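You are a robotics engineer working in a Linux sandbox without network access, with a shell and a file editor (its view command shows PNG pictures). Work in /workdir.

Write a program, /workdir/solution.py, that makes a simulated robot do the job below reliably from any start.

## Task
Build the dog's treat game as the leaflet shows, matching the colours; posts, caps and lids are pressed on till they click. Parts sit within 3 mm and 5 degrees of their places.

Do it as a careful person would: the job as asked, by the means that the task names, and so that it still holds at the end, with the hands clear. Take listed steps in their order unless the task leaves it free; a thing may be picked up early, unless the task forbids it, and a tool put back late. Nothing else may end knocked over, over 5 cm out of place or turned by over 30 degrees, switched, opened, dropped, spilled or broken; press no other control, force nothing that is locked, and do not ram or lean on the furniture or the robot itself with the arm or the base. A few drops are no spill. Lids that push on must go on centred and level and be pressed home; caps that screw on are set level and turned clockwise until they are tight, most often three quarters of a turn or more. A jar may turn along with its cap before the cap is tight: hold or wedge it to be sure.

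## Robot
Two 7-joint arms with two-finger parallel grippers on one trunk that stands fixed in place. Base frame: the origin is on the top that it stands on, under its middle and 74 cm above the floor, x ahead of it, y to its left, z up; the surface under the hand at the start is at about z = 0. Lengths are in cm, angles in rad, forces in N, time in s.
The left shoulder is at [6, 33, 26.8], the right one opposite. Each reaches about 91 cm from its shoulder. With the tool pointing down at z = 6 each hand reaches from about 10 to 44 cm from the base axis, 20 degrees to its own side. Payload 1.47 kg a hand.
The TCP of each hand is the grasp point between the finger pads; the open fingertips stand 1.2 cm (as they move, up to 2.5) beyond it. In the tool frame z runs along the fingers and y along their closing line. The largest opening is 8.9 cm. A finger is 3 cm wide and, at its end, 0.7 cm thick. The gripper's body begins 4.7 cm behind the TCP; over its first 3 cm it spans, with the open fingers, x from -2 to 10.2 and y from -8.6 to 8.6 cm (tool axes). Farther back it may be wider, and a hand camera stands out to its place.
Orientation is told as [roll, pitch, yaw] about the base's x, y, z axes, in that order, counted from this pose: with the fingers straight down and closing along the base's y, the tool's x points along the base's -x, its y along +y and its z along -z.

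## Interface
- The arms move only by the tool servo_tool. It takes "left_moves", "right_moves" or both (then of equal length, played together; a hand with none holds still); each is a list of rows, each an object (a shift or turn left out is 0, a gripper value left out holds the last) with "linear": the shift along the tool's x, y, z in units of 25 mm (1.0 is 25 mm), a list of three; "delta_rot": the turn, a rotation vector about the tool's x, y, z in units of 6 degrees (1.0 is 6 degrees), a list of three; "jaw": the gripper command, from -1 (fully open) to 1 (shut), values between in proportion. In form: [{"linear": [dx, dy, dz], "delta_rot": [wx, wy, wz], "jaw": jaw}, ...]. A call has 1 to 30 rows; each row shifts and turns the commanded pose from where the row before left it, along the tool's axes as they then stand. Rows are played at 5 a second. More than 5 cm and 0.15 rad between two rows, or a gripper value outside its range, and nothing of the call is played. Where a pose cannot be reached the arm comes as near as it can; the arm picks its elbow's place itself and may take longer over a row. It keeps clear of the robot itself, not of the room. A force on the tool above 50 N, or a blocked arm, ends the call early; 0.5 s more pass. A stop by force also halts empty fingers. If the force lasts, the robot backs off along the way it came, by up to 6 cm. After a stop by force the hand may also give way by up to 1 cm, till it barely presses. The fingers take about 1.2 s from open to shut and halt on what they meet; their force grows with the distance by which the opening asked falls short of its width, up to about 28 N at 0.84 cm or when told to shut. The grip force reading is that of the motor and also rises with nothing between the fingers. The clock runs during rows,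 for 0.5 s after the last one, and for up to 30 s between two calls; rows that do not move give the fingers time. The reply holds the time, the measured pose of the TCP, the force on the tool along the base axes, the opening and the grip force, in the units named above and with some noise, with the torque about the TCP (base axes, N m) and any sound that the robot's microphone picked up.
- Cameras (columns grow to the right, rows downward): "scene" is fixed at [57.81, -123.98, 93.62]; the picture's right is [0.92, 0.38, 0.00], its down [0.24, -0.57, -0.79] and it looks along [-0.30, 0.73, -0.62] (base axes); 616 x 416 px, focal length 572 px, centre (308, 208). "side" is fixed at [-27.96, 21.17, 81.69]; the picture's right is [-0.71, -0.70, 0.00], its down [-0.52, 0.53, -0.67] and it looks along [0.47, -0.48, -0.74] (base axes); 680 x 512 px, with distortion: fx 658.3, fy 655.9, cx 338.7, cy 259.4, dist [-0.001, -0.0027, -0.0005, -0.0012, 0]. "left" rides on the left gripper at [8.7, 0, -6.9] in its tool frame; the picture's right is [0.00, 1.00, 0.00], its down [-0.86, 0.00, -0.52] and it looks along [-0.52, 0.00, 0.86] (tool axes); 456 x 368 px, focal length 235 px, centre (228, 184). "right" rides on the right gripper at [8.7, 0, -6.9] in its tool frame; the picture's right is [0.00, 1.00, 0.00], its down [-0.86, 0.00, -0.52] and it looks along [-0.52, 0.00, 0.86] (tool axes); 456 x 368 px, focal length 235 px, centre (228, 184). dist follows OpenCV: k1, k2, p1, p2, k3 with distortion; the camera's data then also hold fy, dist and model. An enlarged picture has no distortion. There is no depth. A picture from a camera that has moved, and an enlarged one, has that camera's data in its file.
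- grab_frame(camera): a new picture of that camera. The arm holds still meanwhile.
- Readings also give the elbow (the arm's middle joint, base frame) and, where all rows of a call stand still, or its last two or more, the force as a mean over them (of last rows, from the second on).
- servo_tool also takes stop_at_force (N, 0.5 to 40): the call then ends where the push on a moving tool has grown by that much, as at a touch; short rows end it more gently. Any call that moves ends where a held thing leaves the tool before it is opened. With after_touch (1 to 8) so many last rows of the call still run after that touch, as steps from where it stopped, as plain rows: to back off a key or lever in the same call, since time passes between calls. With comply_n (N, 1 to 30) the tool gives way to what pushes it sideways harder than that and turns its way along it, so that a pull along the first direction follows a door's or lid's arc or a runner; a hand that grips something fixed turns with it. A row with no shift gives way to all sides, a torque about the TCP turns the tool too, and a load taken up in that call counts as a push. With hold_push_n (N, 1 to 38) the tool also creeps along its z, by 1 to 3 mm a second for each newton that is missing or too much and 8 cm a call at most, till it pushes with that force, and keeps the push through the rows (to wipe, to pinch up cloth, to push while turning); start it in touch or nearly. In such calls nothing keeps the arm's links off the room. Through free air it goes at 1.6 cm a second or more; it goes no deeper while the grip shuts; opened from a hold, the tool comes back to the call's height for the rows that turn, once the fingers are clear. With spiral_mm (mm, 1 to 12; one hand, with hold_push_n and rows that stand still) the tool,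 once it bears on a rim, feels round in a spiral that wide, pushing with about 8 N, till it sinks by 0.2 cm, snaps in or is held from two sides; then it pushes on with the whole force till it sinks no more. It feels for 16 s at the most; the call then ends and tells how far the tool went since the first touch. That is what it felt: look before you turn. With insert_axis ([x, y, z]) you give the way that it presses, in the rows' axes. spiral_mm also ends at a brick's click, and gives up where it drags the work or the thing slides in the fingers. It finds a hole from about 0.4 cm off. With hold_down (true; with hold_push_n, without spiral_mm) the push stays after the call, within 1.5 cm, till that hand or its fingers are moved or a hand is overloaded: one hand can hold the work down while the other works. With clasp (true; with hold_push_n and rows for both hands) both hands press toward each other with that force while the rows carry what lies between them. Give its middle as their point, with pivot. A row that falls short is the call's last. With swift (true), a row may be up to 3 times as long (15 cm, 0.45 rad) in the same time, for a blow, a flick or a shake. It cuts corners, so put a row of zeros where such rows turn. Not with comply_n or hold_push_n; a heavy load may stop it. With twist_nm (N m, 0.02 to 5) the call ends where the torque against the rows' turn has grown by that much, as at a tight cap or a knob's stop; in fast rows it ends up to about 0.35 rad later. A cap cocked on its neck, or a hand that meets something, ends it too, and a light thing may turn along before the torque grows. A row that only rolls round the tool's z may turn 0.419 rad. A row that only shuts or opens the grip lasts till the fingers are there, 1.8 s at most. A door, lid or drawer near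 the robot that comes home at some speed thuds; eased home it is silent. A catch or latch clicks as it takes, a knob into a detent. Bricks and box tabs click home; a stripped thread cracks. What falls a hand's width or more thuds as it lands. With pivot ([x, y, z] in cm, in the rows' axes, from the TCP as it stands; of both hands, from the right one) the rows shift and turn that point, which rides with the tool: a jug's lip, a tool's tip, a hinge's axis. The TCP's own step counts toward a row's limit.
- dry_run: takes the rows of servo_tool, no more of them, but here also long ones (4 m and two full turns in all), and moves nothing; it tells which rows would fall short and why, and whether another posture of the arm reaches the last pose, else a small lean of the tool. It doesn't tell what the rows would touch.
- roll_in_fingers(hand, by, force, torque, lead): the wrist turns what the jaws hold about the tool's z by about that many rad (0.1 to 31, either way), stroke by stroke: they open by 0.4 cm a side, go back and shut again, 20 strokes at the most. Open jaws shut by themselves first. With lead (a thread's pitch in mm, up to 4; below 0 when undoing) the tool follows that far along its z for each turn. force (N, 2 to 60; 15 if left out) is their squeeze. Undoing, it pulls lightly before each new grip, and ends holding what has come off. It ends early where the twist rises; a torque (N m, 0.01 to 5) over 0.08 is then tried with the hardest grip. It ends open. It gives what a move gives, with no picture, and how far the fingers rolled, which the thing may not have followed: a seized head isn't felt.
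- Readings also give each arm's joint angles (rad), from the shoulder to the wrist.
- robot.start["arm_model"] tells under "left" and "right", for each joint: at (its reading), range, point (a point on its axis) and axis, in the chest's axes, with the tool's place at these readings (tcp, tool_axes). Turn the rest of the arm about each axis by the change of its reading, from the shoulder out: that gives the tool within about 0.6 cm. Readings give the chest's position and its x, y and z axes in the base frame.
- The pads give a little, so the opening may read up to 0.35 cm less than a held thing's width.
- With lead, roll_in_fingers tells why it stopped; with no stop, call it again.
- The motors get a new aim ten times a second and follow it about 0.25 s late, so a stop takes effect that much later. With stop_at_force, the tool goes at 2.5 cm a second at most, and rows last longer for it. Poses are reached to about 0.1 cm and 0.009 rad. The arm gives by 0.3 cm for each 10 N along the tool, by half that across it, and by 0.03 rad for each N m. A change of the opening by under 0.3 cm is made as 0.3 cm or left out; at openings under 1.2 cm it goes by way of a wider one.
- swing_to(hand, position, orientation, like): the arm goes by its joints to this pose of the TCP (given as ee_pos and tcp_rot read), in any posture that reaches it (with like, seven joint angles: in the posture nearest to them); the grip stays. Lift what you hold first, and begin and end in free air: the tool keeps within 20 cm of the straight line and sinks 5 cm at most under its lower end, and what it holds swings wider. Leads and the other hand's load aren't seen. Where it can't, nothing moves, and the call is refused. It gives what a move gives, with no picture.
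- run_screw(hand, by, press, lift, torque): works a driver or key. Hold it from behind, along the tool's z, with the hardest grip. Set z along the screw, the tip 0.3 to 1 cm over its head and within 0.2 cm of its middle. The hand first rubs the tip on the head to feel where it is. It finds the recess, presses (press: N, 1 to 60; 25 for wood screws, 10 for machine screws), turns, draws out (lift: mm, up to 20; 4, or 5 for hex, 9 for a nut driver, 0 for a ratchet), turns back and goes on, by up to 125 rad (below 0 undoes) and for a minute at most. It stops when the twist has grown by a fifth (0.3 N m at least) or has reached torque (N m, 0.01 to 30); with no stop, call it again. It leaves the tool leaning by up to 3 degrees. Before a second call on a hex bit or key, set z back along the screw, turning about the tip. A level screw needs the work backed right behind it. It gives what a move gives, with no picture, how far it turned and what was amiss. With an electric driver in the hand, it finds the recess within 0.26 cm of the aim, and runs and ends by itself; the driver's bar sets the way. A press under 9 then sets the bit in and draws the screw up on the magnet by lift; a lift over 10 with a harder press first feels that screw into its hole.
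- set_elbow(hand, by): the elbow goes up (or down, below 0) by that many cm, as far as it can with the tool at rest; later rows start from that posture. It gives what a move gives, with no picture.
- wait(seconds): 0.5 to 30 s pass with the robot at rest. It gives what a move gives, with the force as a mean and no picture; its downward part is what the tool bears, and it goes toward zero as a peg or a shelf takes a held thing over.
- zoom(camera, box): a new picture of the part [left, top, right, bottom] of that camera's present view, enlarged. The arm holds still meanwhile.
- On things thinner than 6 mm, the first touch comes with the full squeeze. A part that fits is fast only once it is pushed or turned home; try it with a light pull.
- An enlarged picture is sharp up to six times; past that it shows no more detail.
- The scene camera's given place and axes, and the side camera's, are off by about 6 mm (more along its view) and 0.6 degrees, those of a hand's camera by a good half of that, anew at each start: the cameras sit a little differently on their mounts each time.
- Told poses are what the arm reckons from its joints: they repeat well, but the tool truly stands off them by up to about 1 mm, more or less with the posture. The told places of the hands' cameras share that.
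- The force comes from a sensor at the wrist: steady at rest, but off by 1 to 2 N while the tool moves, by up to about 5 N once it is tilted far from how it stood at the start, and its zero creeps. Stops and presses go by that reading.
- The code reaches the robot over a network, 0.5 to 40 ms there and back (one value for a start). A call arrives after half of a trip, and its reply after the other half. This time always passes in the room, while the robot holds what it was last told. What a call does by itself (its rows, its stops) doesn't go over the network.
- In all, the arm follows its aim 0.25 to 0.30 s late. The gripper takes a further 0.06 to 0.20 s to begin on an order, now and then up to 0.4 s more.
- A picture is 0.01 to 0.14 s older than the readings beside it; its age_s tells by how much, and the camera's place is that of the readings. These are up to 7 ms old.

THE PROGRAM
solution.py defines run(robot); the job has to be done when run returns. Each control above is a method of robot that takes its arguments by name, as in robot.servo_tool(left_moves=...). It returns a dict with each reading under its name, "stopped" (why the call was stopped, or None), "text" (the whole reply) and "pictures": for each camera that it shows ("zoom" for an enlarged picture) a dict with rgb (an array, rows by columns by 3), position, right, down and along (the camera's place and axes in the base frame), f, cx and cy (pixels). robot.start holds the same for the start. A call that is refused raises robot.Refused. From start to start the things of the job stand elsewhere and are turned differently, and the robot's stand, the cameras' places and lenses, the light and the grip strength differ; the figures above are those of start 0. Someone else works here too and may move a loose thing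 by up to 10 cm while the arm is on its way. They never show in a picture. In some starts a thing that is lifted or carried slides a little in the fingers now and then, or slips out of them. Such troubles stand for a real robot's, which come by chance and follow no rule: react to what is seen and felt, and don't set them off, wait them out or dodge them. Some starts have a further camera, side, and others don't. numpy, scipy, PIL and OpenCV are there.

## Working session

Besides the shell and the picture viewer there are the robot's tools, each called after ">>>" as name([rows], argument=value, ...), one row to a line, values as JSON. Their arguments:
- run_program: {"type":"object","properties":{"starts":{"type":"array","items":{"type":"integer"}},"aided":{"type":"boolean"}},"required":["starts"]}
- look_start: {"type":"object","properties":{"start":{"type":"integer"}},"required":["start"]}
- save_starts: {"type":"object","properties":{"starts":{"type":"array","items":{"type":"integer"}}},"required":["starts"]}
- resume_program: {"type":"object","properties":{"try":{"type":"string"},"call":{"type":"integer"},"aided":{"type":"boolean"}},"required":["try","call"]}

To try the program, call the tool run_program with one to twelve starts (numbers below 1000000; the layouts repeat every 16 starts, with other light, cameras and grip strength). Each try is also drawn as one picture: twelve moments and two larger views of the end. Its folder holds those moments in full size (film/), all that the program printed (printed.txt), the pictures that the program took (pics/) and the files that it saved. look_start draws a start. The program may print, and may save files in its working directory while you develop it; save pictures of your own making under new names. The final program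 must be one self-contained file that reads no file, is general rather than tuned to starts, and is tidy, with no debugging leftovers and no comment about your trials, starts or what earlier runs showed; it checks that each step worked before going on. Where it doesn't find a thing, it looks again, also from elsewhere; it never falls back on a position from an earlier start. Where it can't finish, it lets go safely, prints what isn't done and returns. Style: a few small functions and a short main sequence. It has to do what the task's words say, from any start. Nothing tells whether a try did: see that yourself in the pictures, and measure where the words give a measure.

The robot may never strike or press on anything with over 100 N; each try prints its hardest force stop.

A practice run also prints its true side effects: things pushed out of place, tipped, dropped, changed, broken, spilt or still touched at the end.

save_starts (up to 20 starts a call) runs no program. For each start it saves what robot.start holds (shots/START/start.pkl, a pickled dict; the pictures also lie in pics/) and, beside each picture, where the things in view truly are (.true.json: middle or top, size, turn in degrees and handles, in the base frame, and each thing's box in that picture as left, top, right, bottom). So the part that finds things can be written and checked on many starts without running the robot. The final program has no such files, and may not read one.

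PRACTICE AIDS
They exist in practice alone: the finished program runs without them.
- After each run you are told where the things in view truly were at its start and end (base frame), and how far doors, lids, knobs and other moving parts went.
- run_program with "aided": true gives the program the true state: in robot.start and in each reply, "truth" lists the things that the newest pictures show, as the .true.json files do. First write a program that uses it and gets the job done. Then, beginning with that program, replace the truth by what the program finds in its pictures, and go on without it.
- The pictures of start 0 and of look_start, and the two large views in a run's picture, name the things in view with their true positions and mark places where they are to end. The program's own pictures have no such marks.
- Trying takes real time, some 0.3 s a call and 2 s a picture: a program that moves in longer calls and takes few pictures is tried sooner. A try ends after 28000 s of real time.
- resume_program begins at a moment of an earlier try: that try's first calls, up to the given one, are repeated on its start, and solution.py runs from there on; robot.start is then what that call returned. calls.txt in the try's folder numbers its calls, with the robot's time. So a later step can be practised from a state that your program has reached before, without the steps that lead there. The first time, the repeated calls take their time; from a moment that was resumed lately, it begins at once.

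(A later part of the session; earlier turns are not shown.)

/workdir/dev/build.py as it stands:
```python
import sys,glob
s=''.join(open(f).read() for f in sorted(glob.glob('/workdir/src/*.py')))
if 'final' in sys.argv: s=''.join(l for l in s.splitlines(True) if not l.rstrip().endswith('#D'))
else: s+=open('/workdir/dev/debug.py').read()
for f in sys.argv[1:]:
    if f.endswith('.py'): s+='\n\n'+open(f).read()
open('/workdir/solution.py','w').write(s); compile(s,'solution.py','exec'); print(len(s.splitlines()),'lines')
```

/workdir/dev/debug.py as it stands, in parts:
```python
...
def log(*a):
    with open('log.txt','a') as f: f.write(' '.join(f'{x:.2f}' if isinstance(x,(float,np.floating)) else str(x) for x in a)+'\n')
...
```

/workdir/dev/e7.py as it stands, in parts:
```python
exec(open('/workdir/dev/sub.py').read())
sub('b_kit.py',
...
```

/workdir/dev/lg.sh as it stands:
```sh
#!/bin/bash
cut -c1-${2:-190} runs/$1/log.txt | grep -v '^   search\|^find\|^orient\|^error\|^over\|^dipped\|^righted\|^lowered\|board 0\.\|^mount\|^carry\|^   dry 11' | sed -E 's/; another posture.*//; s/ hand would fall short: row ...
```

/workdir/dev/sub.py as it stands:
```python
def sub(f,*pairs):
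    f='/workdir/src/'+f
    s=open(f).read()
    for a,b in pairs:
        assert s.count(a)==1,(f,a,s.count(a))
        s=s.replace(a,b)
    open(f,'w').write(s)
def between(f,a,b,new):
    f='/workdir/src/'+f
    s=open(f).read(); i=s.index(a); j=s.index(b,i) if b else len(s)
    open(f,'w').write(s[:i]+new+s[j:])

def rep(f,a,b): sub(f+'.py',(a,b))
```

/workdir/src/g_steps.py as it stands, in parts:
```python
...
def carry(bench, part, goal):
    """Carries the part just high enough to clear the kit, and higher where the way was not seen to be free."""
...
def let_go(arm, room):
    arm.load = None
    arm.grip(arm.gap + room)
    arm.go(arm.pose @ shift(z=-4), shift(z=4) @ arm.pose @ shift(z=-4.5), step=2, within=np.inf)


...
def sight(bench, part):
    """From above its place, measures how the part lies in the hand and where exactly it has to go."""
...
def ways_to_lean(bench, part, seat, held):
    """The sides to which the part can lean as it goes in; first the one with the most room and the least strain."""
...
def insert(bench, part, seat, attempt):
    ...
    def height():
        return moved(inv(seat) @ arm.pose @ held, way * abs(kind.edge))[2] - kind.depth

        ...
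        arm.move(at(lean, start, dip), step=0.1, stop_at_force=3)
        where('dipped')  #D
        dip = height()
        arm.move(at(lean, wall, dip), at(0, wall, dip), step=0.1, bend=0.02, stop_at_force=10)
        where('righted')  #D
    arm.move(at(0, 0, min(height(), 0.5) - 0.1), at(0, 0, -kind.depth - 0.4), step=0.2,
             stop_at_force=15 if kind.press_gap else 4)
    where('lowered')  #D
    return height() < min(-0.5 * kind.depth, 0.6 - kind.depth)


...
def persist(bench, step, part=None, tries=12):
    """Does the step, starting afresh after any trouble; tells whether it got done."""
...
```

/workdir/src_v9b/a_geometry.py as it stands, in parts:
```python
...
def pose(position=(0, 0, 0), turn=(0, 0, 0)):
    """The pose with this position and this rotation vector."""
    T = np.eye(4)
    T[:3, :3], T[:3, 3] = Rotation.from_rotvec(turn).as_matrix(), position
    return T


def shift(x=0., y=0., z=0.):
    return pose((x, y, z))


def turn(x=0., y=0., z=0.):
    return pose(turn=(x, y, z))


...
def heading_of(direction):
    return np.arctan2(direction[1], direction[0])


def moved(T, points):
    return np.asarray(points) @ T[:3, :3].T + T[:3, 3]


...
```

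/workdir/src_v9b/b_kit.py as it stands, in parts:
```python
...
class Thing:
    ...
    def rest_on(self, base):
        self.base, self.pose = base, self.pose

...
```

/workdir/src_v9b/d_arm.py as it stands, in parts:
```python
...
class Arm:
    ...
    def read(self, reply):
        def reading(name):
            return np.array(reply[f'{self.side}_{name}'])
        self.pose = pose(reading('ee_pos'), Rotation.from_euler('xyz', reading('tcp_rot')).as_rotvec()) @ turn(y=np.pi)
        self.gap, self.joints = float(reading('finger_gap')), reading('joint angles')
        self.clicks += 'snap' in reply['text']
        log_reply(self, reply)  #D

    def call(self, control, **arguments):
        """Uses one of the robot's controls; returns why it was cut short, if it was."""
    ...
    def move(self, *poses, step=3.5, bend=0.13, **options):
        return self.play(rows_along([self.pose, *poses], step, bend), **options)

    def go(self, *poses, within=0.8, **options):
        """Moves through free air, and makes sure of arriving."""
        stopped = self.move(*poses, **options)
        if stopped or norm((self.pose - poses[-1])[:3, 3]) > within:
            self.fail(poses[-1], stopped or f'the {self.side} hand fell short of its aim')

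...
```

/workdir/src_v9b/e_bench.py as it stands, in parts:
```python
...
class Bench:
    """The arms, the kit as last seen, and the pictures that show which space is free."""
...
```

```bash
cd /workdir && python3 - <<'E'
exec(open('/workdir/dev/sub.py').read())
rep('g_steps',"return height() < min(-0.5 * kind.depth, 0.6 - kind.depth)","return height() < -0.7 * kind.depth")
E
python3 dev/build.py && cat dev/brief.sh dev/measure.py
```

```text
1574 lines
#!/bin/bash
# brief.sh run [starts]: the story of each try in a few lines
r=$1; shift
for d in $( [ $# -gt 0 ] && for s in "$@"; do echo runs/${r}_start$s; done || ls -d runs/${r}_start* ); do
echo "## $d  $(grep ===== $d/log.txt | uniq | wc -l) parts  $(tail -1 $d/calls.txt)"
grep -E "DROP|TROUBLE|truth|False \[|out of place|   ! " $d/log.txt | grep -v "heard: snap" | grep -v "t=[0-9.]*  \['heard: thud" | sed -E 's/stopped in row [0-9]+ //; s/; the commanded.*//; s/ +/ /g' | cut -c1-150 | uniq
grep -A3 Traceback $d/printed.txt >/dev/null && tail -4 $d/printed.txt
done
import numpy as np
# true end positions as told after the run: board x y yaw | 3 cups | 2 tubes (yaw) | red, yellow, blue post+cap (yaw) | 2 lids
D={
4001:"30.4 -23.6 -72|29.1 -34.1 23.3 -15.6 26.3 -24.8|35.7 -26.8 -72 32.8 -17.7 108|31.3 -13.2 -72 31.3 -13.2 -72 34.2 -22.3 -73 34.2 -22.3 -73 37.2 -31.5 -72 37.2 -31.5 108|35.7 -26.8 32.8 -17.7",
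4002:"27.7 -22.6 -83|22.1 -13.6 23.3 -23.1 24.5 -32.7|32.3 -26.9 97 31.1 -17.3 97|30.5 -12.6 -83 30.5 -12.6 -83 31.7 -22.2 -83 31.7 -22.2 7 32.8 -31.7 -83 32.8 -31.7 -172|32.3 -26.9 31.0 -17.4",
4003:"45.3 -0.8 -178|35.7 3.2 54.9 3.9 45.3 3.5|50.4 -4.7 -178 40.6 -5.0 2|55.1 -4.5 -178 55.1 -4.5 -88 45.5 -4.8 -178 45.5 -4.8 -178 35.9 -5.1 -179 35.9 -5.1 -178|50.4 -4.7 40.6 -5.0",
4005:"30.8 -23.4 -89|26.5 -13.7 26.5 -33.0 26.6 -23.4|34.9 -28.2 91 34.8 -18.7 91|34.7 -13.7 -89 34.8 -13.7 -89 34.8 -23.3 -89 34.8 -23.3 -89 35.0 -32.9 91 35.0 -32.9 91|35.0 -28.2 34.8 -18.7",
4006:"31.4 -28.8 -94|27.1 -28.6 27.7 -18.9 26.4 -38.1|35.1 -33.9 -94 35.7 -24.4 86|36.0 -19.5 -94 36.0 -19.5 -93 35.4 -29.1 -94 35.4 -29.1 -94 34.8 -38.6 87 34.8 -38.6 87|35.7 -24.4 35.1 -33.9",
4007:"24.7 -23.3 -104|18.3 -31.5 20.5 -22.2 22.7 -12.9|27.4 -28.9 76 29.7 -19.7 76|30.8 -14.9 -104 30.8 -14.9 -104 28.6 -24.3 -104 28.6 -24.3 -14 26.3 -33.6 -104 26.3 -33.6 -104|27.4 -28.9 29.7 -19.7",
4008:"34.1 -28.8 -83|28.7 -19.6 30.9 -38.8 29.7 -29.2|38.6 -32.9 -83 37.5 -23.7 97|36.9 -18.7 97 36.9 -18.7 -83 38.0 -28.3 -84 38.0 -28.3 7 39.2 -37.8 97 39.2 -37.8 97|37.5 -23.7 38.6 -32.9",
4009:"30.5 -23.8 -65|30.5 -34.4 22.4 -16.7 26.5 -25.7|36.1 -26.4 -65 32.1 -17.7 115|30.1 -13.4 -65 30.1 -13.4 -65 34.1 -22.1 115 34.1 -22.1 114 38.1 -30.8 115 38.1 -30.8 114|32.1 -17.7 36.1 -26.4",
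4011:"34.3 -27.6 -108|27.2 -35.4 33.2 -17.0 30.2 -26.2|36.7 -33.4 73 39.5 -24.4 73|41.0 -19.7 -108 41.0 -19.7 -107 38.1 -28.8 -109 38.1 -28.8 -108 35.2 -38.0 -107 35.2 -38.0 -17|39.5 -24.4 36.7 -33.4",
4013:"25.8 -21.9 -92|21.2 -31.3 21.8 -12.1 21.6 -21.6|29.7 -27.0 88 29.9 -17.4 88|30.1 -12.4 -92 30.1 -12.4 -92 29.8 -22.0 88 29.8 -22.0 -92 29.5 -31.6 -92 29.5 -31.6 -92|29.9 -17.4 29.7 -27.0",
4014:"24.1 -26.6 -92|20.0 -16.8 19.7 -26.3 19.5 -35.9|27.9 -31.5 88 28.2 -22.0 88|28.3 -17.1 -92 28.3 -17.1 -92 28.1 -26.7 -92 28.1 -26.7 -2 27.8 -36.3 88 27.8 -36.3 88|28.2 -22.0 27.9 -31.5",
4015:"29.6 -25.8 -78|23.4 -17.3 27.3 -36.2 25.4 -26.7|34.5 -29.5 -78 32.6 -20.4 102|31.5 -15.6 -78 31.5 -15.6 -78 33.5 -25.0 102 33.5 -25.0 -78 35.5 -34.3 102 35.5 -34.3 102|34.5 -29.5 32.6 -20.4"}
for s,t in D.items():
    b,c,tu,p,l=[np.array(x.split(),float) for x in t.split('|')]; a=np.radians(b[2]); R=np.array([[np.cos(a),np.sin(a)],[-np.sin(a),np.cos(a)]])
    loc=lambda q:(q[:,:2]-b[:2])@R.T
    c,tu,p,l=c.reshape(-1,2),tu.reshape(-1,3),p.reshape(-1,3),l.reshape(-1,2)
    def e(q,xs,y): q=loc(q); q=q[np.argsort(q[:,0])]; return 10*np.hypot(q[:,0]-xs,q[:,1]-y).max()
    pe=10*np.hypot(*(loc(p)-np.c_[np.repeat([-9.6,0,9.6],2),[4]*6]).T).max()
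    ang=max(abs((np.r_[tu[:,2],p[::2,2]]-b[2]+90)%180-90).max(),abs((p[1::2,2]-b[2]+45)%90-45).max())
    print(s,f'mm: cups {e(c,[-9.6,0,9.6],-4.32):.1f} tubes {e(tu,[-4.8,4.8],4):.1f} lids {e(l,[-4.8,4.8],4):.1f} posts+caps {pe:.1f}  deg {ang:.0f}')
```

>>> run_program(starts=[170,179,180,181,182,184,185,187], aided=true)

```text
start 170: the program ran to its end; ended at 1355 s after 990 calls; force stops 0; side effects: none; picture: runs/077_start170/film.png
truly, at the start (base frame, cm): treat game board middle [23.8, -23.0, 1.4], turned -81.0 degrees; green cup middle [29.3, -43.3, 2.3], turned 101.0 degrees; green cup middle [35.5, -56.5, 2.3], turned 71.0 degrees; green cup middle [30.6, -66.9, 2.3], turned 81.0 degrees; treat tube middle [18.5, -46.7, 5.0], turned -70.0 degrees; treat tube middle [21.8, -64.2, 5.0], turned -118.0 degrees; red post middle [17.4, 15.8, 6.0], turned -114.0 degrees; red post cap middle [15.7, 6.2, 1.0], turned -51.0 degrees; yellow post middle [8.7, 2.8, 6.0], turned -57.0 degrees; yellow post cap middle [24.3, 4.5, 1.0], turned -85.0 degrees; blue post middle [12.5, -3.2, 6.0], turned -115.0 degrees; blue post cap middle [20.0, -1.6, 1.0], turned -84.0 degrees; orange lid middle [43.5, -0.8, 0.8], turned 98.0 degrees; orange lid middle [26.4, 14.3, 0.8], turned 107.0 degrees; leaflet middle [62.0, -23.5, 13.3], turned -98.0 degrees
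truly, at the end (base frame, cm): treat game board middle [23.7, -23.0, 1.4], turned -80.0 degrees; green cup middle [21.2, -33.3, 4.2], turned -116.0 degrees; green cup middle [19.5, -23.7, 4.2], turned -24.0 degrees; green cup middle [17.9, -14.2, 4.2], turned -19.0 degrees; treat tube middle [28.5, -27.0, 9.1], turned 100.0 degrees; treat tube middle [26.9, -17.7, 9.1], turned 100.0 degrees; red post middle [26.0, -12.8, 6.9], turned -80.0 degrees; red post cap middle [26.0, -12.8, 12.7], turned 10.0 degrees; yellow post middle [27.6, -22.3, 6.9], turned -80.0 degrees; yellow post cap middle [27.6, -22.3, 12.7], turned -80.0 degrees; blue post middle [29.3, -31.8, 6.9], turned 100.0 degrees; blue post cap middle [29.3, -31.8, 12.7], turned 100.0 degrees; orange lid middle [28.5, -27.0, 13.8], turned 165.0 degrees; orange lid middle [26.9, -17.7, 13.8], turned 133.0 degrees
red post: it slipped out of the fingers
red post: the fingers closed to 3.8 cm
green cup: it slipped out of the fingers
green cup: it slipped out of the fingers
The game is built.

start 179: the program ran to its end; ended at 1441 s after 1002 calls; force stops 1, the hardest at 50 N; side effects: none; picture: runs/077_start179/film.png
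truly, at the start (base frame, cm): treat game board middle [45.2, -0.8, 1.4], turned -178.0 degrees; green cup middle [22.8, -10.5, 2.3], turned 19.0 degrees; green cup middle [20.9, -0.6, 2.3], turned 19.0 degrees; green cup middle [5.1, 9.0, 2.3], turned -20.0 degrees; treat tube middle [22.2, 13.1, 5.0], turned 158.0 degrees; treat tube middle [12.1, 20.8, 5.0], turned 178.0 degrees; red post middle [69.6, 23.4, 6.0], turned -176.0 degrees; red post cap middle [71.7, 12.4, 1.0], turned -146.0 degrees; yellow post middle [79.2, 10.2, 6.0], turned 150.0 degrees; yellow post cap middle [79.0, 3.6, 1.0], turned 159.0 degrees; blue post middle [61.4, 17.6, 6.0], turned 154.0 degrees; blue post cap middle [65.3, 5.8, 1.0], turned 179.0 degrees; orange lid middle [69.0, -0.8, 0.8], turned -6.0 degrees; orange lid middle [79.7, -6.1, 0.8], turned -12.0 degrees; leaflet middle [55.3, -25.9, 13.3], turned -167.0 degrees
truly, at the end (base frame, cm): treat game board middle [45.2, -0.7, 1.4], turned -178.0 degrees; green cup middle [35.5, 3.4, 4.2], turned 153.0 degrees; green cup middle [54.8, 4.0, 4.2], turned 150.0 degrees; green cup middle [45.1, 3.7, 4.2], turned -25.0 degrees; treat tube middle [50.3, -4.4, 9.1], turned -178.0 degrees; treat tube middle [40.7, -4.8, 9.1], turned 2.0 degrees; red post middle [55.0, -4.3, 6.9], turned -178.0 degrees; red post cap middle [55.0, -4.3, 12.7], turned 93.0 degrees; yellow post middle [45.4, -4.7, 6.9], turned -178.0 degrees; yellow post cap middle [45.4, -4.7, 12.7], turned -178.0 degrees; blue post middle [35.8, -5.0, 6.9], turned -179.0 degrees; blue post cap middle [35.8, -5.0, 12.7], turned -89.0 degrees; orange lid middle [50.3, -4.5, 13.8], turned -44.0 degrees; orange lid middle [40.7, -4.8, 13.8], turned 103.0 degrees
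yellow post: it slipped out of the fingers
yellow post: it slipped out of the fingers
red cap: it slipped out of the fingers
orange lid: it slipped out of the fingers
orange lid: the left hand fell short of its aim
The game is built.

start 180: the program ran to its end; ended at 963 s after 710 calls; force stops 0; side effects: none; picture: runs/077_start180/film.png
truly, at the start (base frame, cm): treat game board middle [25.8, -26.7, 1.4], turned -81.0 degrees; green cup middle [37.3, -48.9, 2.3], turned 88.0 degrees; green cup middle [29.9, -55.5, 2.3], turned 114.0 degrees; green cup middle [24.7, -64.4, 2.3], turned 61.0 degrees; treat tube middle [17.4, -49.6, 5.0], turned -98.0 degrees; treat tube middle [14.2, -62.4, 5.0], turned -99.0 degrees; red post middle [12.4, 8.0, 6.0], turned -100.0 degrees; red post cap middle [17.8, 0.6, 1.0], turned -62.0 degrees; yellow post middle [10.2, -5.2, 6.0], turned -94.0 degrees; yellow post cap middle [16.3, -6.3, 1.0], turned -71.0 degrees; blue post middle [10.3, -10.4, 6.0], turned -86.0 degrees; blue post cap middle [34.3, -6.1, 1.0], turned -54.0 degrees; orange lid middle [27.3, 5.4, 0.8], turned 71.0 degrees; orange lid middle [39.3, 1.0, 0.8], turned 81.0 degrees; leaflet middle [57.6, -24.0, 13.3], turned -82.0 degrees
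truly, at the end (base frame, cm): treat game board middle [25.6, -26.6, 1.4], turned -80.0 degrees; green cup middle [19.7, -17.8, 4.2], turned -78.0 degrees; green cup middle [21.4, -27.4, 4.2], turned -158.0 degrees; green cup middle [23.0, -36.9, 4.2], turned 30.0 degrees; treat tube middle [30.4, -30.6, 9.1], turned -80.0 degrees; treat tube middle [28.8, -21.3, 9.1], turned 100.0 degrees; red post middle [27.9, -16.4, 6.9], turned -80.0 degrees; red post cap middle [27.9, -16.4, 12.7], turned -81.0 degrees; yellow post middle [29.5, -25.9, 6.9], turned -80.0 degrees; yellow post cap middle [29.5, -25.9, 12.7], turned -80.0 degrees; blue post middle [31.2, -35.3, 6.9], turned 99.0 degrees; blue post cap middle [31.2, -35.3, 12.7], turned -171.0 degrees; orange lid middle [30.4, -30.6, 13.8], turned -66.0 degrees; orange lid middle [28.8, -21.3, 13.8], turned 145.0 degrees
The game is built.

start 181: the program ran to its end; ended at 951 s after 704 calls; force stops 0; side effects: none; picture: runs/077_start181/film.png
truly, at the start (base frame, cm): treat game board middle [30.7, -23.3, 1.4], turned -89.0 degrees; green cup middle [39.6, -44.7, 2.3], turned 98.0 degrees; green cup middle [34.6, -53.0, 2.3], turned 56.0 degrees; green cup middle [40.6, -65.6, 2.3], turned 67.0 degrees; treat tube middle [17.8, -47.4, 5.0], turned -114.0 degrees; treat tube middle [19.7, -61.0, 5.0], turned -101.0 degrees; red post middle [12.6, 11.3, 6.0], turned -113.0 degrees; red post cap middle [20.8, 10.8, 1.0], turned -98.0 degrees; yellow post middle [12.6, -8.6, 6.0], turned -94.0 degrees; yellow post cap middle [27.0, 5.3, 1.0], turned -87.0 degrees; blue post middle [20.7, 0.9, 6.0], turned -84.0 degrees; blue post cap middle [26.1, -4.2, 1.0], turned -101.0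 degrees; orange lid middle [33.3, -3.5, 0.8], turned 112.0 degrees; orange lid middle [29.7, 13.5, 0.8], turned 120.0 degrees; leaflet middle [59.9, -30.1, 13.3], turned -81.0 degrees
truly, at the end (base frame, cm): treat game board middle [30.6, -23.3, 1.4], turned -89.0 degrees; green cup middle [26.2, -13.6, 4.2], turned -90.0 degrees; green cup middle [26.3, -23.2, 4.2], turned -154.0 degrees; green cup middle [26.4, -32.9, 4.2], turned -28.0 degrees; treat tube middle [34.7, -28.0, 9.1], turned 91.0 degrees; treat tube middle [34.6, -18.5, 9.1], turned 91.0 degrees; red post middle [34.5, -13.6, 6.9], turned -89.0 degrees; red post cap middle [34.5, -13.6, 12.7], turned -89.0 degrees; yellow post middle [34.6, -23.2, 6.9], turned -90.0 degrees; yellow post cap middle [34.6, -23.2, 12.7], turned -90.0 degrees; blue post middle [34.7, -32.8, 6.9], turned 91.0 degrees; blue post cap middle [34.7, -32.8, 12.7], turned 91.0 degrees; orange lid middle [34.6, -18.5, 13.8], turned 112.0 degrees; orange lid middle [34.7, -28.0, 13.8], turned 147.0 degrees
green cup: it is not where it was
The game is built.

start 182: the program ran to its end; ended at 907 s after 681 calls; force stops 0; side effects: none; picture: runs/077_start182/film.png
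truly, at the start (base frame, cm): treat game board middle [31.4, -28.8, 1.4], turned -93.0 degrees; green cup middle [28.0, -52.5, 2.3], turned 51.0 degrees; green cup middle [38.0, -55.5, 2.3], turned 65.0 degrees; green cup middle [34.7, -64.8, 2.3], turned 90.0 degrees; treat tube middle [10.1, -46.7, 5.0], turned -74.0 degrees; treat tube middle [15.4, -63.3, 5.0], turned -104.0 degrees; red post middle [8.2, -4.6, 6.0], turned -102.0 degrees; red post cap middle [28.2, 8.6, 1.0], turned -97.0 degrees; yellow post middle [18.5, 1.6, 6.0], turned -87.0 degrees; yellow post cap middle [21.9, -8.3, 1.0], turned -88.0 degrees; blue post middle [16.0, -18.3, 6.0], turned -78.0 degrees; blue post cap middle [29.6, -4.7, 1.0], turned -83.0 degrees; orange lid middle [44.2, -7.0, 0.8], turned 59.0 degrees; orange lid middle [28.3, 2.3, 0.8], turned 89.0 degrees; leaflet middle [60.3, -33.4, 13.3], turned -89.0 degrees
truly, at the end (base frame, cm): treat game board middle [31.5, -28.9, 1.4], turned -94.0 degrees; green cup middle [27.3, -28.5, 4.2], turned -119.0 degrees; green cup middle [27.8, -19.0, 4.2], turned -107.0 degrees; green cup middle [26.6, -38.2, 4.2], turned -13.0 degrees; treat tube middle [35.2, -34.1, 9.1], turned -94.0 degrees; treat tube middle [35.8, -24.5, 9.1], turned 86.0 degrees; red post middle [36.1, -19.6, 6.9], turned -94.0 degrees; red post cap middle [36.1, -19.6, 12.7], turned -94.0 degrees; yellow post middle [35.5, -29.1, 6.9], turned -94.0 degrees; yellow post cap middle [35.5, -29.1, 12.7], turned -94.0 degrees; blue post middle [34.9, -38.7, 6.9], turned 86.0 degrees; blue post cap middle [34.9, -38.7, 12.7], turned 86.0 degrees; orange lid middle [35.8, -24.5, 13.8], turned 118.0 degrees; orange lid middle [35.2, -34.1, 13.8],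 turned 140.0 degrees
The game is built.

start 184: the program ran to its end; ended at 928 s after 696 calls; force stops 0; side effects: none; picture: runs/077_start184/film.png
truly, at the start (base frame, cm): treat game board middle [33.7, -28.7, 1.4], turned -82.0 degrees; green cup middle [36.5, -49.2, 2.3], turned 66.0 degrees; green cup middle [27.6, -59.3, 2.3], turned 87.0 degrees; green cup middle [40.4, -69.9, 2.3], turned 67.0 degrees; treat tube middle [16.1, -47.7, 5.0], turned -77.0 degrees; treat tube middle [17.1, -66.2, 5.0], turned -73.0 degrees; red post middle [18.1, 9.3, 6.0], turned -126.0 degrees; red post cap middle [26.8, 10.2, 1.0], turned -113.0 degrees; yellow post middle [19.6, -1.5, 6.0], turned -72.0 degrees; yellow post cap middle [31.8, 2.0, 1.0], turned -71.0 degrees; blue post middle [19.6, -8.9, 6.0], turned -110.0 degrees; blue post cap middle [31.1, -8.4, 1.0], turned -93.0 degrees; orange lid middle [39.3, -5.9, 0.8], turned 95.0 degrees; orange lid middle [42.4, 8.1, 0.8], turned 99.0 degrees; leaflet middle [60.8, -19.7, 13.3], turned -78.0 degrees
truly, at the end (base frame, cm): treat game board middle [33.7, -28.7, 1.4], turned -82.0 degrees; green cup middle [28.0, -19.8, 4.2], turned -121.0 degrees; green cup middle [30.6, -38.8, 4.2], turned -1.0 degrees; green cup middle [29.4, -29.2, 4.2], turned -92.0 degrees; treat tube middle [38.4, -33.0, 9.1], turned -82.0 degrees; treat tube middle [37.0, -23.3, 9.1], turned 98.0 degrees; red post middle [36.3, -18.7, 6.9], turned 98.0 degrees; red post cap middle [36.3, -18.7, 12.7], turned -82.0 degrees; yellow post middle [37.7, -28.2, 6.9], turned -82.0 degrees; yellow post cap middle [37.6, -28.2, 12.8], turned 8.0 degrees; blue post middle [39.0, -37.7, 6.9], turned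 98.0 degrees; blue post cap middle [39.0, -37.7, 12.7], turned 98.0 degrees; orange lid middle [37.0, -23.3, 13.8], turned 154.0 degrees; orange lid middle [38.4, -33.0, 13.8], turned -46.0 degrees
The game is built.

start 185: the program ran to its end; ended at 878 s after 666 calls; force stops 0; side effects: none; picture: runs/077_start185/film.png
truly, at the start (base frame, cm): treat game board middle [30.5, -23.7, 1.4], turned -65.0 degrees; green cup middle [35.3, -45.9, 2.3], turned 59.0 degrees; green cup middle [42.6, -54.3, 2.3], turned 79.0 degrees; green cup middle [40.4, -64.8, 2.3], turned 73.0 degrees; treat tube middle [20.0, -48.1, 5.0], turned -56.0 degrees; treat tube middle [21.4, -62.2, 5.0], turned -77.0 degrees; red post middle [9.9, 0.2, 6.0], turned -96.0 degrees; red post cap middle [19.6, 15.5, 1.0], turned -74.0 degrees; yellow post middle [11.4, 5.4, 6.0], turned -101.0 degrees; yellow post cap middle [22.1, 9.0, 1.0], turned -86.0 degrees; blue post middle [11.4, -11.7, 6.0], turned -68.0 degrees; blue post cap middle [15.6, -2.6, 1.0], turned -88.0 degrees; orange lid middle [37.4, -0.5, 0.8], turned 92.0 degrees; orange lid middle [46.2, 1.2, 0.8], turned 76.0 degrees; leaflet middle [62.1, -24.0, 13.3], turned -90.0 degrees
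truly, at the end (base frame, cm): treat game board middle [30.6, -23.9, 1.4], turned -65.0 degrees; green cup middle [30.6, -34.5, 4.2], turned -21.0 degrees; green cup middle [22.6, -16.9, 4.2], turned -73.0 degrees; green cup middle [26.6, -25.8, 4.2], turned 10.0 degrees; treat tube middle [36.2, -26.5, 9.1], turned -65.0 degrees; treat tube middle [32.2, -17.9, 9.1], turned 115.0 degrees; red post middle [30.2, -13.5, 6.9], turned -65.0 degrees; red post cap middle [30.2, -13.5, 12.7], turned 114.0 degrees; yellow post middle [34.2, -22.2, 6.9], turned 115.0 degrees; yellow post cap middle [34.2, -22.2, 12.7], turned 115.0 degrees; blue post middle [38.2, -30.9, 6.9], turned 115.0 degrees; blue post cap middle [38.2, -30.9, 12.7], turned -155.0 degrees; orange lid middle [32.2, -17.9, 13.8], turned 148.0 degrees; orange lid middle [36.2, -26.5, 13.8], turned -19.0 degrees
The game is built.

start 187: the program ran to its end; ended at 908 s after 672 calls; force stops 0; side effects: none; picture: runs/077_start187/film.png
truly, at the start (base frame, cm): treat game board middle [34.3, -27.8, 1.4], turned -108.0 degrees; green cup middle [34.6, -50.6, 2.3], turned 75.0 degrees; green cup middle [41.5, -59.5, 2.3], turned 76.0 degrees; green cup middle [32.5, -66.1, 2.3], turned 120.0 degrees; treat tube middle [15.4, -53.4, 5.0], turned -89.0 degrees; treat tube middle [24.2, -56.1, 5.0], turned -108.0 degrees; red post middle [16.9, 5.4, 6.0], turned -124.0 degrees; red post cap middle [27.2, 9.2, 1.0], turned -119.0 degrees; yellow post middle [12.2, -1.4, 6.0], turned -55.0 degrees; yellow post cap middle [34.5, 2.4, 1.0], turned -99.0 degrees; blue post middle [24.5, -4.9, 6.0], turned -54.0 degrees; blue post cap middle [31.9, -5.1, 1.0], turned -71.0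 degrees; orange lid middle [42.9, -5.5, 0.8], turned 79.0 degrees; orange lid middle [52.2, 4.2, 0.8], turned 125.0 degrees; leaflet middle [62.4, -28.8, 13.3], turned -96.0 degrees
truly, at the end (base frame, cm): treat game board middle [34.4, -27.4, 1.4], turned -107.0 degrees; green cup middle [27.4, -35.3, 4.2], turned -72.0 degrees; green cup middle [33.0, -17.0, 4.2], turned -127.0 degrees; green cup middle [30.3, -26.1, 4.2], turned -43.0 degrees; treat tube middle [36.8, -33.1, 9.1], turned 73.0 degrees; treat tube middle [39.6, -24.0, 9.1], turned 73.0 degrees; red post middle [41.0, -19.4, 6.9], turned -107.0 degrees; red post cap middle [41.0, -19.4, 12.7], turned -107.0 degrees; yellow post middle [38.2, -28.6, 6.9], turned -107.0 degrees; yellow post cap middle [38.2, -28.6, 12.7], turned -107.0 degrees; blue post middle [35.3, -37.8, 6.9], turned -108.0 degrees; blue post cap middle [35.3, -37.8, 12.7], turned -18.0 degrees; orange lid middle [39.6, -24.0, 13.8], turned 127.0 degrees; orange lid middle [36.8, -33.1, 13.8], turned 163.0 degrees
The game is built.
```

```bash
cd /workdir && cp dev/final_v8.py solution.py; bash dev/brief.sh 077 170 179; sh dev/lg.sh 077_start179 200 | awk '/===== orange lid/{p=1} /===== green cup/{p=0} p'
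```

```text
## runs/077_start170  10 parts  990 1354.7 s servo_tool
 ! t=165.2 (left hand): the held thing left the tool
TROUBLE 1 t=165.2 red post it slipped out of the fingers
 truth red post [ 0.25 0. -0.2 ] 90 90
TROUBLE 2 t=360.1 red post the fingers closed to 3.8 cm
 truth red post [ 0.02 -0.14 0.13] 90 90
 ! t=949.3 (right hand): the held thing left the tool
TROUBLE 3 t=949.3 green cup it slipped out of the fingers
 truth green cup [0.05 0.01 0.09] 0 1
 ! t=1130.3 (right hand): the held thing left the tool
TROUBLE 4 t=1130.3 green cup it slipped out of the fingers
 truth green cup [-0.39 -0.25 0.09] 168 179
out of place
## runs/077_start179  9 parts  1002 1440.5 s servo_tool
 ! t=222.4 (left hand): the held thing left the tool
TROUBLE 1 t=222.4 yellow post it slipped out of the fingers
 truth yellow post [-0.04 -0.1 0.04] 105 105
 ! t=279.3 (left hand): the held thing left the tool
TROUBLE 2 t=279.3 yellow post it slipped out of the fingers
 truth yellow post [-0. 0.03 -0. ] 90 90
 ! t=589.8 (left hand): the held thing left the tool
TROUBLE 3 t=589.8 red cap it slipped out of the fingers
 truth red post cap [-0.02 -0.01 -0.55] 176 179
 ! t=931.5 (left hand): the held thing left the tool
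TROUBLE 4 t=931.5 orange lid it slipped out of the fingers
 truth orange lid [ 0.04 -0.04 -0.02] 0 3
TROUBLE 5 t=1037.8 orange lid the left hand fell short of its aim
 truth orange lid [ 0.04 -0.04 -0.02] 0 3
out of place
===== orange lid
plan orange lid left 3.91 build [71.36 -0.49 2.89 -0.06 -0.01 -0.15] [57.9 -0.71 15.72 0.74 0.1 -0.11]
fit#65 t=917.4 orange lid 0.92 [69.07 -0.91 0.75] 21.74
plan orange lid left -6.07 build [71.46 -0.49 2.71 -0.17 -0.03 -0.15] [57.9 -0.71 15.72 0.74 0.1 -0.11]
last look 1.00 0.17
 ! t=931.5 stopped in row 5 (left hand): the held thing left the tool; the commanded pose is now the measured one []
TROUBLE 4 t=931.5 orange lid it slipped out of the fingers
fit#67 t=958.2 orange lid 0.96 [67.14 -3.34 0.78] -1.04 [67.17 -3.36 0.03][-1.08 -2.28 -1.06]
 truth orange lid [ 0.04 -0.04 -0.02] 0 3
===== orange lid
plan orange lid left 3.98 build [70.99 -0.54 2.71 0.52 0.07 -0.13] [57.9 -0.71 15.77 0.74 0.1 -0.11]
fit#68 t=967.5 orange lid 0.96 [67.24 -3.35 0.75] -3.22
plan orange lid left -6.03 build [71.08 -0.54 2.71 0.48 0.07 -0.13] [57.9 -0.71 15.77 0.74 0.1 -0.11]
last look 0.97 0.14
fit#69 t=985.4 orange lid 0.81 [48.87 -4.66 23.48] 2.10 [-0.27 0.01 2.47][-0.25 8.57 0.09] [-0.22 0.01 2.58][-0.21 8.54 0.18]
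fit#71 t=985.4 tube 0.77 [50.29 -4.63 9.14] -178.05 [-0.1 0.05 0.02][-0.04 0.05 -0.02]
fit#72 t=1003.7 orange lid 0.78 [48.98 -4.65 23.52] 1.99 [-0.18 -0. 2.51][-0.34 8.36 0.02] [-0.27 0.01 2.47][-0.25 8.57 0.09]
fit#74 t=1003.7 tube 0.75 [50.33 -4.64 9.14] -178.12 [-0.1 0.17 0.03][ 0.98 0.01 -0.09]
fit#75 t=1024.1 orange lid 0.80 [48.96 -4.61 23.56] 1.62 [-0.23 0.02 2.46][-0.43 8.41 -0.08] [-0.18 -0. 2.51][-0.34 8.36 0.02]
fit#77 t=1024.1 tube 0.79 [50.04 -4.52 9.13] -178.10 [ 0.18 -0.03 0.04][ 0.26 -0.03 -0.12]
TROUBLE 5 t=1037.8 orange lid the left hand fell short of its aim
set down [-0.03 -0.06 0.66] [ 0.5 0.99 0.09 1.14 -0.19 0.89 0.6 ]
fit#79 t=1080.5 orange lid 0.94 [66.64 -3.34 0.78] -0.61 [66.67 -3.36 0.04][-1.78 -2.03 -0.64]
 truth orange lid [ 0.04 -0.04 -0.02] 0 3
===== orange lid
plan orange lid right 5.44 build [67.51 0.45 2.51 0.06 -0. -0. ] [52.54 0.57 15.56 -0.54 0. -0. ]
fit#80 t=1103.1 orange lid 0.98 [66.66 -3.22 0.75] 0.74
plan orange lid right -7.56 build [67.57 0.46 2.51 0.08 0. 0. ] [52.54 0.57 15.56 -0.54 0. -0. ]
last look 1.00 0.13
fit#81 t=1122.8 orange lid 0.84 [50.2 -4.47 23.43] -28.37 [0.05 0.03 2.47][ 0.08 0.23 -30.24] [ 0.05 -0.01 2.55][ 0.08 0.14 -30.17]
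fit#83 t=1122.8 tube 0.89 [50.23 -4.43 9.07] -177.91 [-0.13 -0.08 0.05][-0.16 -0.1 -0.09]
 ! t=1134.6 ['heard: snap']
fit#85 t=1139.3 orange lid 1.00 [50.32 -4.53 13.93] -28.00
===== orange lid
plan orange lid left 31.94 stand [82.97 -0.48 3.08 -0.5 -0.36 -0.66] [36. -0.32 2.92 1.3 0.72 -0.2 ]
fit#86 t=1160.3 orange lid 0.87 [79.71 -6.08 0.75] -26.49
plan orange lid left 18.91 stand [82.8 -0.48 2.93 -0.5 -0.36 -0.66] [36. -0.32 2.93 1.3 0.72 -0.2 ]
last look 1.00 0.23
set down [ 0.04 0.06 -0.08] [ 1.35 0.26 -0.68 2.57 -1. 0.71 2.54]
plan orange lid left 1.18 build [36.19 -0.3 2.51 0.24 0. 0. ] [51.24 -0.83 15.55 0.87 -0. 0. ]
fit#87 t=1204.8 orange lid 0.98 [40.63 22.17 0.75] 83.66
plan orange lid left -8.82 build [36.28 -0.3 2.51 0.19 0. 0. ] [51.24 -0.83 15.55 0.87 -0. 0. ]
last look 1.00 0.12
fit#88 t=1224.9 orange lid 0.73 [40.48 -4.87 23.88] 91.93 [-0.09 0.03 1.9 ][ 0.21 0.24 89.94] [-0.07 -0. 2.47][-0. -0.18 90.17]
fit#90 t=1224.9 tube 0.78 [40.69 -4.83 9.09] -177.88 [-0.04 -0.11 0.03][-0.42 -0.11 -0.02]
pressed 5 0.15 0
 ! t=1249.7 stopped in row 8 (left hand): the force on the tool changed by as much as was asked; the commanded pose now li ['heard: snap']
pressed 22 0.04 1
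fit#92 t=1252.1 orange lid 1.00 [40.77 -4.78 13.93] 92.40
```

```bash
cd /workdir && grep -n "50 N\|over 50\|above\|force on the tool" runs/077_start179/moves.txt | grep -v "as much as was asked" | cut -c1-330 | head; awk -F'[= ]' '$2>1020 && $2<1045' runs/077_start179/moves.txt | cut -c1-260;  awk '/===== orange lid/{p=1} /===== green cup/{p=0} p' runs/077_start179/log.txt | grep '^over\|^dipped\|^righted\|^lowered'; sh dev/lg.sh 077_start170 170 | sed -n 1,32p
```

```text
412:t=841.6 left p=[55.13, -4.33, 16.28] F=[-0.7, 0.7, 2.1] gap=1.33 q=[0.593, 0.56, 0.077, 1.459, -0.047, 1.127, 0.716] el=[22.41, 21.51, 48.77] stopped in row 8 (left hand): the force on the tool passed its limit at 50 N (the readings are from after the stop); the commanded pose is now the measured one ['heard: snap', 'stops s
413:t=842.8 left p=[55.07, -4.49, 22.11] F=[0.1, -0.4, 0.4] gap=1.33 q=[0.59, 0.515, 0.084, 1.367, -0.035, 1.255, 0.709] el=[21.5, 22.08, 49.7]  ['stops so far: 1, the hardest at 50 N']
414:t=843.9 left p=[55.07, -4.49, 22.08] F=[0.2, -0.2, 0.4] gap=1.33 q=[0.59, 0.515, 0.084, 1.365, -0.035, 1.255, 0.709] el=[21.5, 22.08, 49.7]  ['stops so far: 1, the hardest at 50 N']
415:t=845.4 left p=[55.0, -4.43, 26.05] F=[0.0, -0.4, 0.0] gap=1.33 q=[0.59, 0.506, 0.084, 1.267, -0.033, 1.363, 0.707] el=[21.4, 22.2, 49.91]  ['stops so far: 1, the hardest at 50 N']
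416:t=846.3 left p=[55.02, -4.44, 26.01] F=[-0.1, -0.3, 0.3] gap=1.33 q=[0.59, 0.508, 0.084, 1.265, -0.033, 1.363, 0.709] el=[21.4, 22.2, 49.91]  ['stops so far: 1, the hardest at 50 N']
417:t=847.9 left p=[55.02, -4.44, 26.01] F=[0.0, -0.4, 0.3] gap=5.75 q=[0.59, 0.508, 0.084, 1.265, -0.033, 1.363, 0.709] el=[21.4, 22.2, 49.91]  ['stops so far: 1, the hardest at 50 N']
418:t=849.0 left p=[54.92, -4.52, 32.05] F=[0.0, -0.3, 0.0] gap=5.75 q=[0.599, 0.539, 0.086, 1.042, -0.037, 1.553, 0.709] el=[21.92, 21.61, 49.32]  ['stops so far: 1, the hardest at 50 N']
419:t=854.8 left p=[65.4, 5.65, 11.63] F=[0.1, -0.3, 0.0] gap=5.75 q=[0.25, 0.763, 0.274, 1.288, -0.213, 1.119, -1.042] el=[28.79, 25.71, 44.5]  ['stops so far: 1, the hardest at 50 N']
420:t=856.0 left p=[65.4, 5.66, 11.62] F=[0.0, -0.3, 0.2] gap=5.75 q=[0.25, 0.763, 0.274, 1.288, -0.213, 1.119, -1.042] el=[28.79, 25.71, 44.5]  ['stops so far: 1, the hardest at 50 N']
421:t=858.1 left p=[65.35, 5.75, 11.51] F=[0.0, -0.3, 0.4] gap=5.75 q=[0.248, 0.761, 0.274, 1.295, -0.213, 1.114, -1.042] el=[28.79, 25.81, 44.51]  ['stops so far: 1, the hardest at 50 N']
t=1023.0 left p=[48.82, -4.61, 25.28] F=[0.1, 0.0, -0.1] gap=4.93 q=[0.634, 0.243, 0.145, 1.696, -0.162, 1.105, 0.867] el=[15.29, 25.18, 54.01]  ['stops so far: 1, the hardest at 50 N']
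t=1024.1 left p=[48.82, -4.61, 25.28] F=[0.0, 0.0, 0.0] gap=4.93 q=[0.634, 0.243, 0.145, 1.696, -0.162, 1.105, 0.867] el=[15.29, 25.18, 54.01]  ['stops so far: 1, the hardest at 50 N']
t=1026.5 left p=[49.25, -4.49, 18.8] F=[-0.2, 0.3, 0.2] gap=4.93 q=[0.667, 0.255, 0.115, 1.895, -0.297, 0.831, 0.993] el=[15.39, 24.8, 53.82]  ['stops so far: 1, the hardest at 50 N']
t=1027.8 left p=[49.23, -4.47, 17.2] F=[-0.1, 0.4, -0.1] gap=4.93 q=[0.665, 0.283, 0.115, 1.902, -0.304, 0.812, 0.993] el=[16.01, 24.38, 53.51]  ['stops so far: 1, the hardest at 50 N']
t=1030.2 left p=[49.24, -4.56, 16.61] F=[0.2, -0.3, 0.9] gap=4.93 q=[0.667, 0.291, 0.113, 1.908, -0.309, 0.796, 0.998] el=[16.2, 24.2, 53.42] stopped in row 9 (left hand): the force on the tool changed by as much as was asked; the commanded pose now lies on th
t=1033.4 left p=[50.21, -4.44, 16.66] F=[-0.9, -1.3, 4.8] gap=4.93 q=[0.618, 0.353, 0.136, 1.796, -0.199, 0.906, 0.883] el=[17.81, 23.81, 52.52]  ['stops so far: 1, the hardest at 50 N']
t=1036.0 left p=[50.04, -5.0, 16.15] F=[-1.4, -4.3, 15.7] gap=4.96 q=[0.623, 0.354, 0.136, 1.813, -0.206, 0.869, 0.904] el=[17.79, 23.6, 52.5]  ['stops so far: 1, the hardest at 50 N']
t=1037.8 left p=[48.66, -4.37, 24.08] F=[-0.2, -0.2, -0.2] gap=4.96 q=[0.627, 0.257, 0.152, 1.707, -0.173, 1.105, 0.887] el=[15.6, 24.99, 53.8]  ['stops so far: 1, the hardest at 50 N']
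t=1039.8 left p=[48.71, -4.3, 24.05] F=[-0.2, 0.2, -0.2] gap=4.96 q=[0.627, 0.257, 0.15, 1.709, -0.171, 1.103, 0.885] el=[15.61, 25.09, 53.8]  ['stops so far: 1, the hardest at 50 N']
t=1040.6 left p=[48.71, -4.3, 24.05] F=[-0.3, 0.0, 0.0] gap=4.96 q=[0.627, 0.257, 0.15, 1.709, -0.171, 1.103, 0.885] el=[15.61, 25.09, 53.8]  ['stops so far: 1, the hardest at 50 N']
t=1041.8 left p=[48.72, -4.33, 31.03] F=[-0.2, -0.2, 0.1] gap=4.96 q=[0.628, 0.239, 0.157, 1.531, -0.159, 1.297, 0.86] el=[15.22, 25.29, 54.0]  ['stops so far: 1, the hardest at 50 N']
t=1042.6 left p=[48.73, -4.32, 31.06] F=[-0.2, 0.0, -0.1] gap=4.96 q=[0.628, 0.239, 0.157, 1.531, -0.159, 1.297, 0.86] el=[15.22, 25.29, 54.0]  ['stops so far: 1, the hardest at 50 N']
over [1. 0. 0.] [ 2.85 -0.27  4.52] [ 0.33  6.06 -0.49]
dipped [1. 0. 0.] [ 2.12  0.14 -2.27] [-0.1   6.35  0.33]
righted [1. 0. 0.] [-1.12 -0.23 -0.17] [-0.37  0.05 -0.14]
lowered [1. 0. 0.] [-0.88 -1.89 -1.06] [-0.76  0.05 -0.08]
over [-1.  0.  0.] [-3.95 -0.16  5.29] [-0.22 -6.83  0.11]
dipped [-1.  0.  0.] [-4.74 -0.05 -2.8 ] [-0.11 -6.26 -0.01]
righted [-1.  0.  0.] [ 2.11  2.13 -1.06] [ 0.18  0.1  -0.46]
lowered [-1.  0.  0.] [ 1.73  5.43 -4.18] [ 1.2   0.5  -0.33]
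over [1. 0. 0.] [ 4.12 -0.55  4.37] [-0.14  6.02 -0.23]
dipped [1. 0. 0.] [ 4.05  0.35 -1.53] [-0.14  6.02 -0.23]
righted [1. 0. 0.] [-3.06 -0.57  0.99] [-0.19  0.17 -0.35]
lowered [1. 0. 0.] [-1.44  5.43 -4.34] [ 0.67  0.8  -0.08]
over [1. 0. 0.] [ 2.72 -0.2   4.89] [0.24 6.7  0.23]
dipped [1. 0. 0.] [ 2.25 -0.01 -1.58] [0.13 6.02 0.23]
righted [1. 0. 0.] [-1.05  0.06  0.5 ] [0.56 0.23 0.11]
lowered [1. 0. 0.] [ -0.78  -0.81 -11.01] [-0.07  0.23  0.12]
over [1. 0. 0.] [ 3.35 -0.34  5.83] [-0.23  6.26  0.02]
dipped [1. 0. 0.] [ 2.38  0.3  -1.67] [-0.23  6.26  0.02]
righted [1. 0. 0.] [-1.24  0.29 -1.56] [-0.24 -0.21 -0.06]
lowered [1. 0. 0.] [-1.54  0.74 -8.28] [-0.13 -0.16 -0.06]
===== red post
plan red post left 3.26 build [20.65 -0.99 11.49 -1.1 -0. 0. ] [50.07 -1.16 12.34 -0.25 -0. -0. ]
fit#4 t=151.6 red post 0.97 [17.37 15.51 5.99] 66.11
plan red post left -9.79 build [20.86 -0.99 11.43 -0.99 0. -0. ] [50.21 -1.16 12.34 -0.25 0. 0. ]
last look 0.97 0.12
 ! t=165.2 stopped in row 5 (left hand): the held thing left the tool; the commanded pose is now the measured one ['heard: thud']
TROUBLE 1 t=165.2 red post it slipped out of the fingers
fit#6 t=193.5 red post 0.95 [20.45 6.6 1.3 ] -0.48 [20.5 12.6 1.28][89.8 -0.51 -0.23]
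 truth red post [ 0.25 0. -0.2 ] 90 90
===== red post
===== yellow post
plan yellow post left 3.17 build [30.52 -1.48 11.43 2.1 -0. 0. ] [59.76 -1.19 12.45 -0.22 -0.01 -0. ]
fit#7 t=207.7 yellow post 0.89 [8.81 3.02 5.99] 122.69
plan yellow post left -6.70 build [30.12 -1.48 11.43 2.05 0. -0. ] [59.76 -1.19 12.45 1.35 -0. 0. ]
last look 0.95 0.03
fit#8 t=226.6 yellow post 0.79 [ 27.85 -22.56 20.81] 99.17 [-0.05 0. 11.46][-0.61 0.65 89.96] [-0.05 0.06 11.43][-0.05 0.4 89.89]
pressed 5 0.17 0
 ! t=253.8 stopped in row 10 (left hand): the force on the tool changed by as much as was asked; the commanded pose now l ['heard: snap']
pressed 22 0.05 1
fit#12 t=256.1 yellow post 0.90 [ 27.96 -22.14 6.81] 99.07
===== blue post
plan blue post right 3.46 build [30.78 1.35 11.45 1.36 0. 0.01] [23.58 0.06 12.34 0.11 -0. -0.01]
fit#13 t=283.9 blue post 0.97 [12.53 -3.29 5.99] 65.45
plan blue post right -9.62 build [30.42 1.35 11.43 1.36 -0. -0. ] [23.58 0.06 12.33 0.11 -0. -0. ]
last look 0.96 0.06
fit#14 t=305.8 blue post 0.81 [ 29.63 -31.65 20.53] -80.66 [ 0.11 0.01 11.66][ -0.2 0.09 -89.97] [ 0.05 0.05 11.42][ -0. -0.36 -89.74]
pressed 5 0.12 0
 ! t=331.5 stopped in row 6 (right hand): the force on the tool changed by as much as was asked; the commanded pose now l ['heard: snap']
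pressed 22 0.00 1
fit#18 t=334.0 blue post 0.85 [ 29.34 -31.72 6.84] -80.33
plan red post right 21.83 stand [36.84 1.17 3.07 0.39 0.23 -0.56] [42. 0.46 11.52 1.3 -0.94 0.26]
fit#19 t=348.7 red post 0.89 [20.19 6.56 1.49] -0.44
```

```bash
cd /workdir && awk -F'[= ]' '$2>833 && $2<843' runs/077_start179/moves.txt | cut -c1-90; grep -n "t=841" -B4 -A2 runs/077_start179/log.txt | cut -c1-150
cat > dev/x20.py <<'E'
VARIANTS=[(0.11,-0.25,-0.45,0.18),(0.2,-0.2,-0.3,0.18),(0.2,-0.2,-0.7,0.18),(0.28,-0.2,-0.4,0.18),(0.2,-0.25,-0.45,0.25)]
_rng=np.random.default_rng()
def insert2(bench, part, seat, lean,start,dip,wall):
    arm, kind, held = bench.arm, part.kind, bench.arm.held
    held = held @ turn(z=heading_of((inv(arm.pose @ held) @ seat)[:, 0]))
    way = ways_to_lean(bench, part, seat, held)[0]
    at = partial(leaning, part, seat, held, way)
    def height():
        return moved(inv(seat) @ arm.pose @ held, way * abs(kind.edge))[2] - kind.depth
    arm.go(at(0, 0, height()), at(0, 0, 4), at(lean, start, 2), step=2)
    arm.go(at(lean, start, 0.5), step=0.5, stop_at_force=10)
    arm.move(at(lean, start, dip), step=0.1, stop_at_force=3)
    dip = height()
    s=arm.move(at(lean, wall, dip), at(0, wall, dip), step=0.1, bend=0.02, stop_at_force=10)
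    h2=height()
    s2=arm.move(at(0, 0, min(height(), 0.5) - 0.1), at(0, 0, -0.7), step=0.2, stop_at_force=5)
    return dip*10,h2*10,height()*10,int(bool(s)),int(bool(s2))
_put_in=put_in
_T={'n':0}
def put_in(bench, part, release):
    if part.name!='lid' or getattr(part,'tried',0)>=20: return _put_in(bench,part,release)
    arm=bench.arm; clicks=arm.clicks
    back = release[:3, 2] / release[2, 2]
    above = shift(*back * part.kind.hover) @ shift(z=part.kind.depth) @ release
    carry(bench, part, above)
    while getattr(part,'tried',0)<20:
        part.tried=getattr(part,'tried',0)+1
        v=_T['n']%len(VARIANTS); off=(0,0.1,0,-0.1)[_T['n']//len(VARIANTS)%4]; _T['n']+=1
        r=insert2(bench,part,sight(bench,part)@shift(y=off),*VARIANTS[v])
        log('TRIAL',arm.side,v,off,*r)
        if arm.clicks>clicks:
            part.rest_on(bench.board); let_go(arm,1.2); part.clicked=True; return
        arm.go(shift(z=above[2, 3] - arm.pose[2, 3]) @ arm.pose, above, step=2,within=3)
        arm.call('wait', seconds=4)
    return _put_in(bench,part,release)
def run(robot):
    bench=Bench(robot)
    persist(bench,survey,tries=3)
    all(persist(bench,build_in,p,tries=6) for p in bench.parts[:10])
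E
python3 dev/build.py dev/x20.py
```

```text
t=834.3 left p=[55.02, -4.51, 16.39] F=[-0.3, -0.1, 1.1] gap=1.29 q=[0.597, 0.557, 0.077, 
t=836.8 left p=[55.04, -4.55, 16.39] F=[-0.4, 0.3, 1.8] gap=1.29 q=[0.595, 0.557, 0.077, 1
t=839.6 left p=[55.06, -4.58, 16.34] F=[-9.2, 5.5, 28.0] gap=1.36 q=[0.593, 0.553, 0.079, 
t=841.6 left p=[55.13, -4.33, 16.28] F=[-0.7, 0.7, 2.1] gap=1.33 q=[0.593, 0.56, 0.077, 1.
t=842.8 left p=[55.07, -4.49, 22.11] F=[0.1, -0.4, 0.4] gap=1.33 q=[0.59, 0.515, 0.084, 1.
342-lowered [ 0.71 -0.71  0.  ] [-0.69  0.79 -9.74] [0.09 0.43 0.24]
343-pressed 5 0.20 0
344-pressed 22 0.20 0
345-pressed 32 0.15 0
346:   ! t=841.6 stopped in row 8 (left hand): the force on the tool passed its limit at 50 N (the readings are from after the  ['heard: snap']
347-pressed 40 0.09 1
348-fit#57 t=843.9 board 0.88 [45.26 -0.71  1.48] -178.11
1615 lines
```

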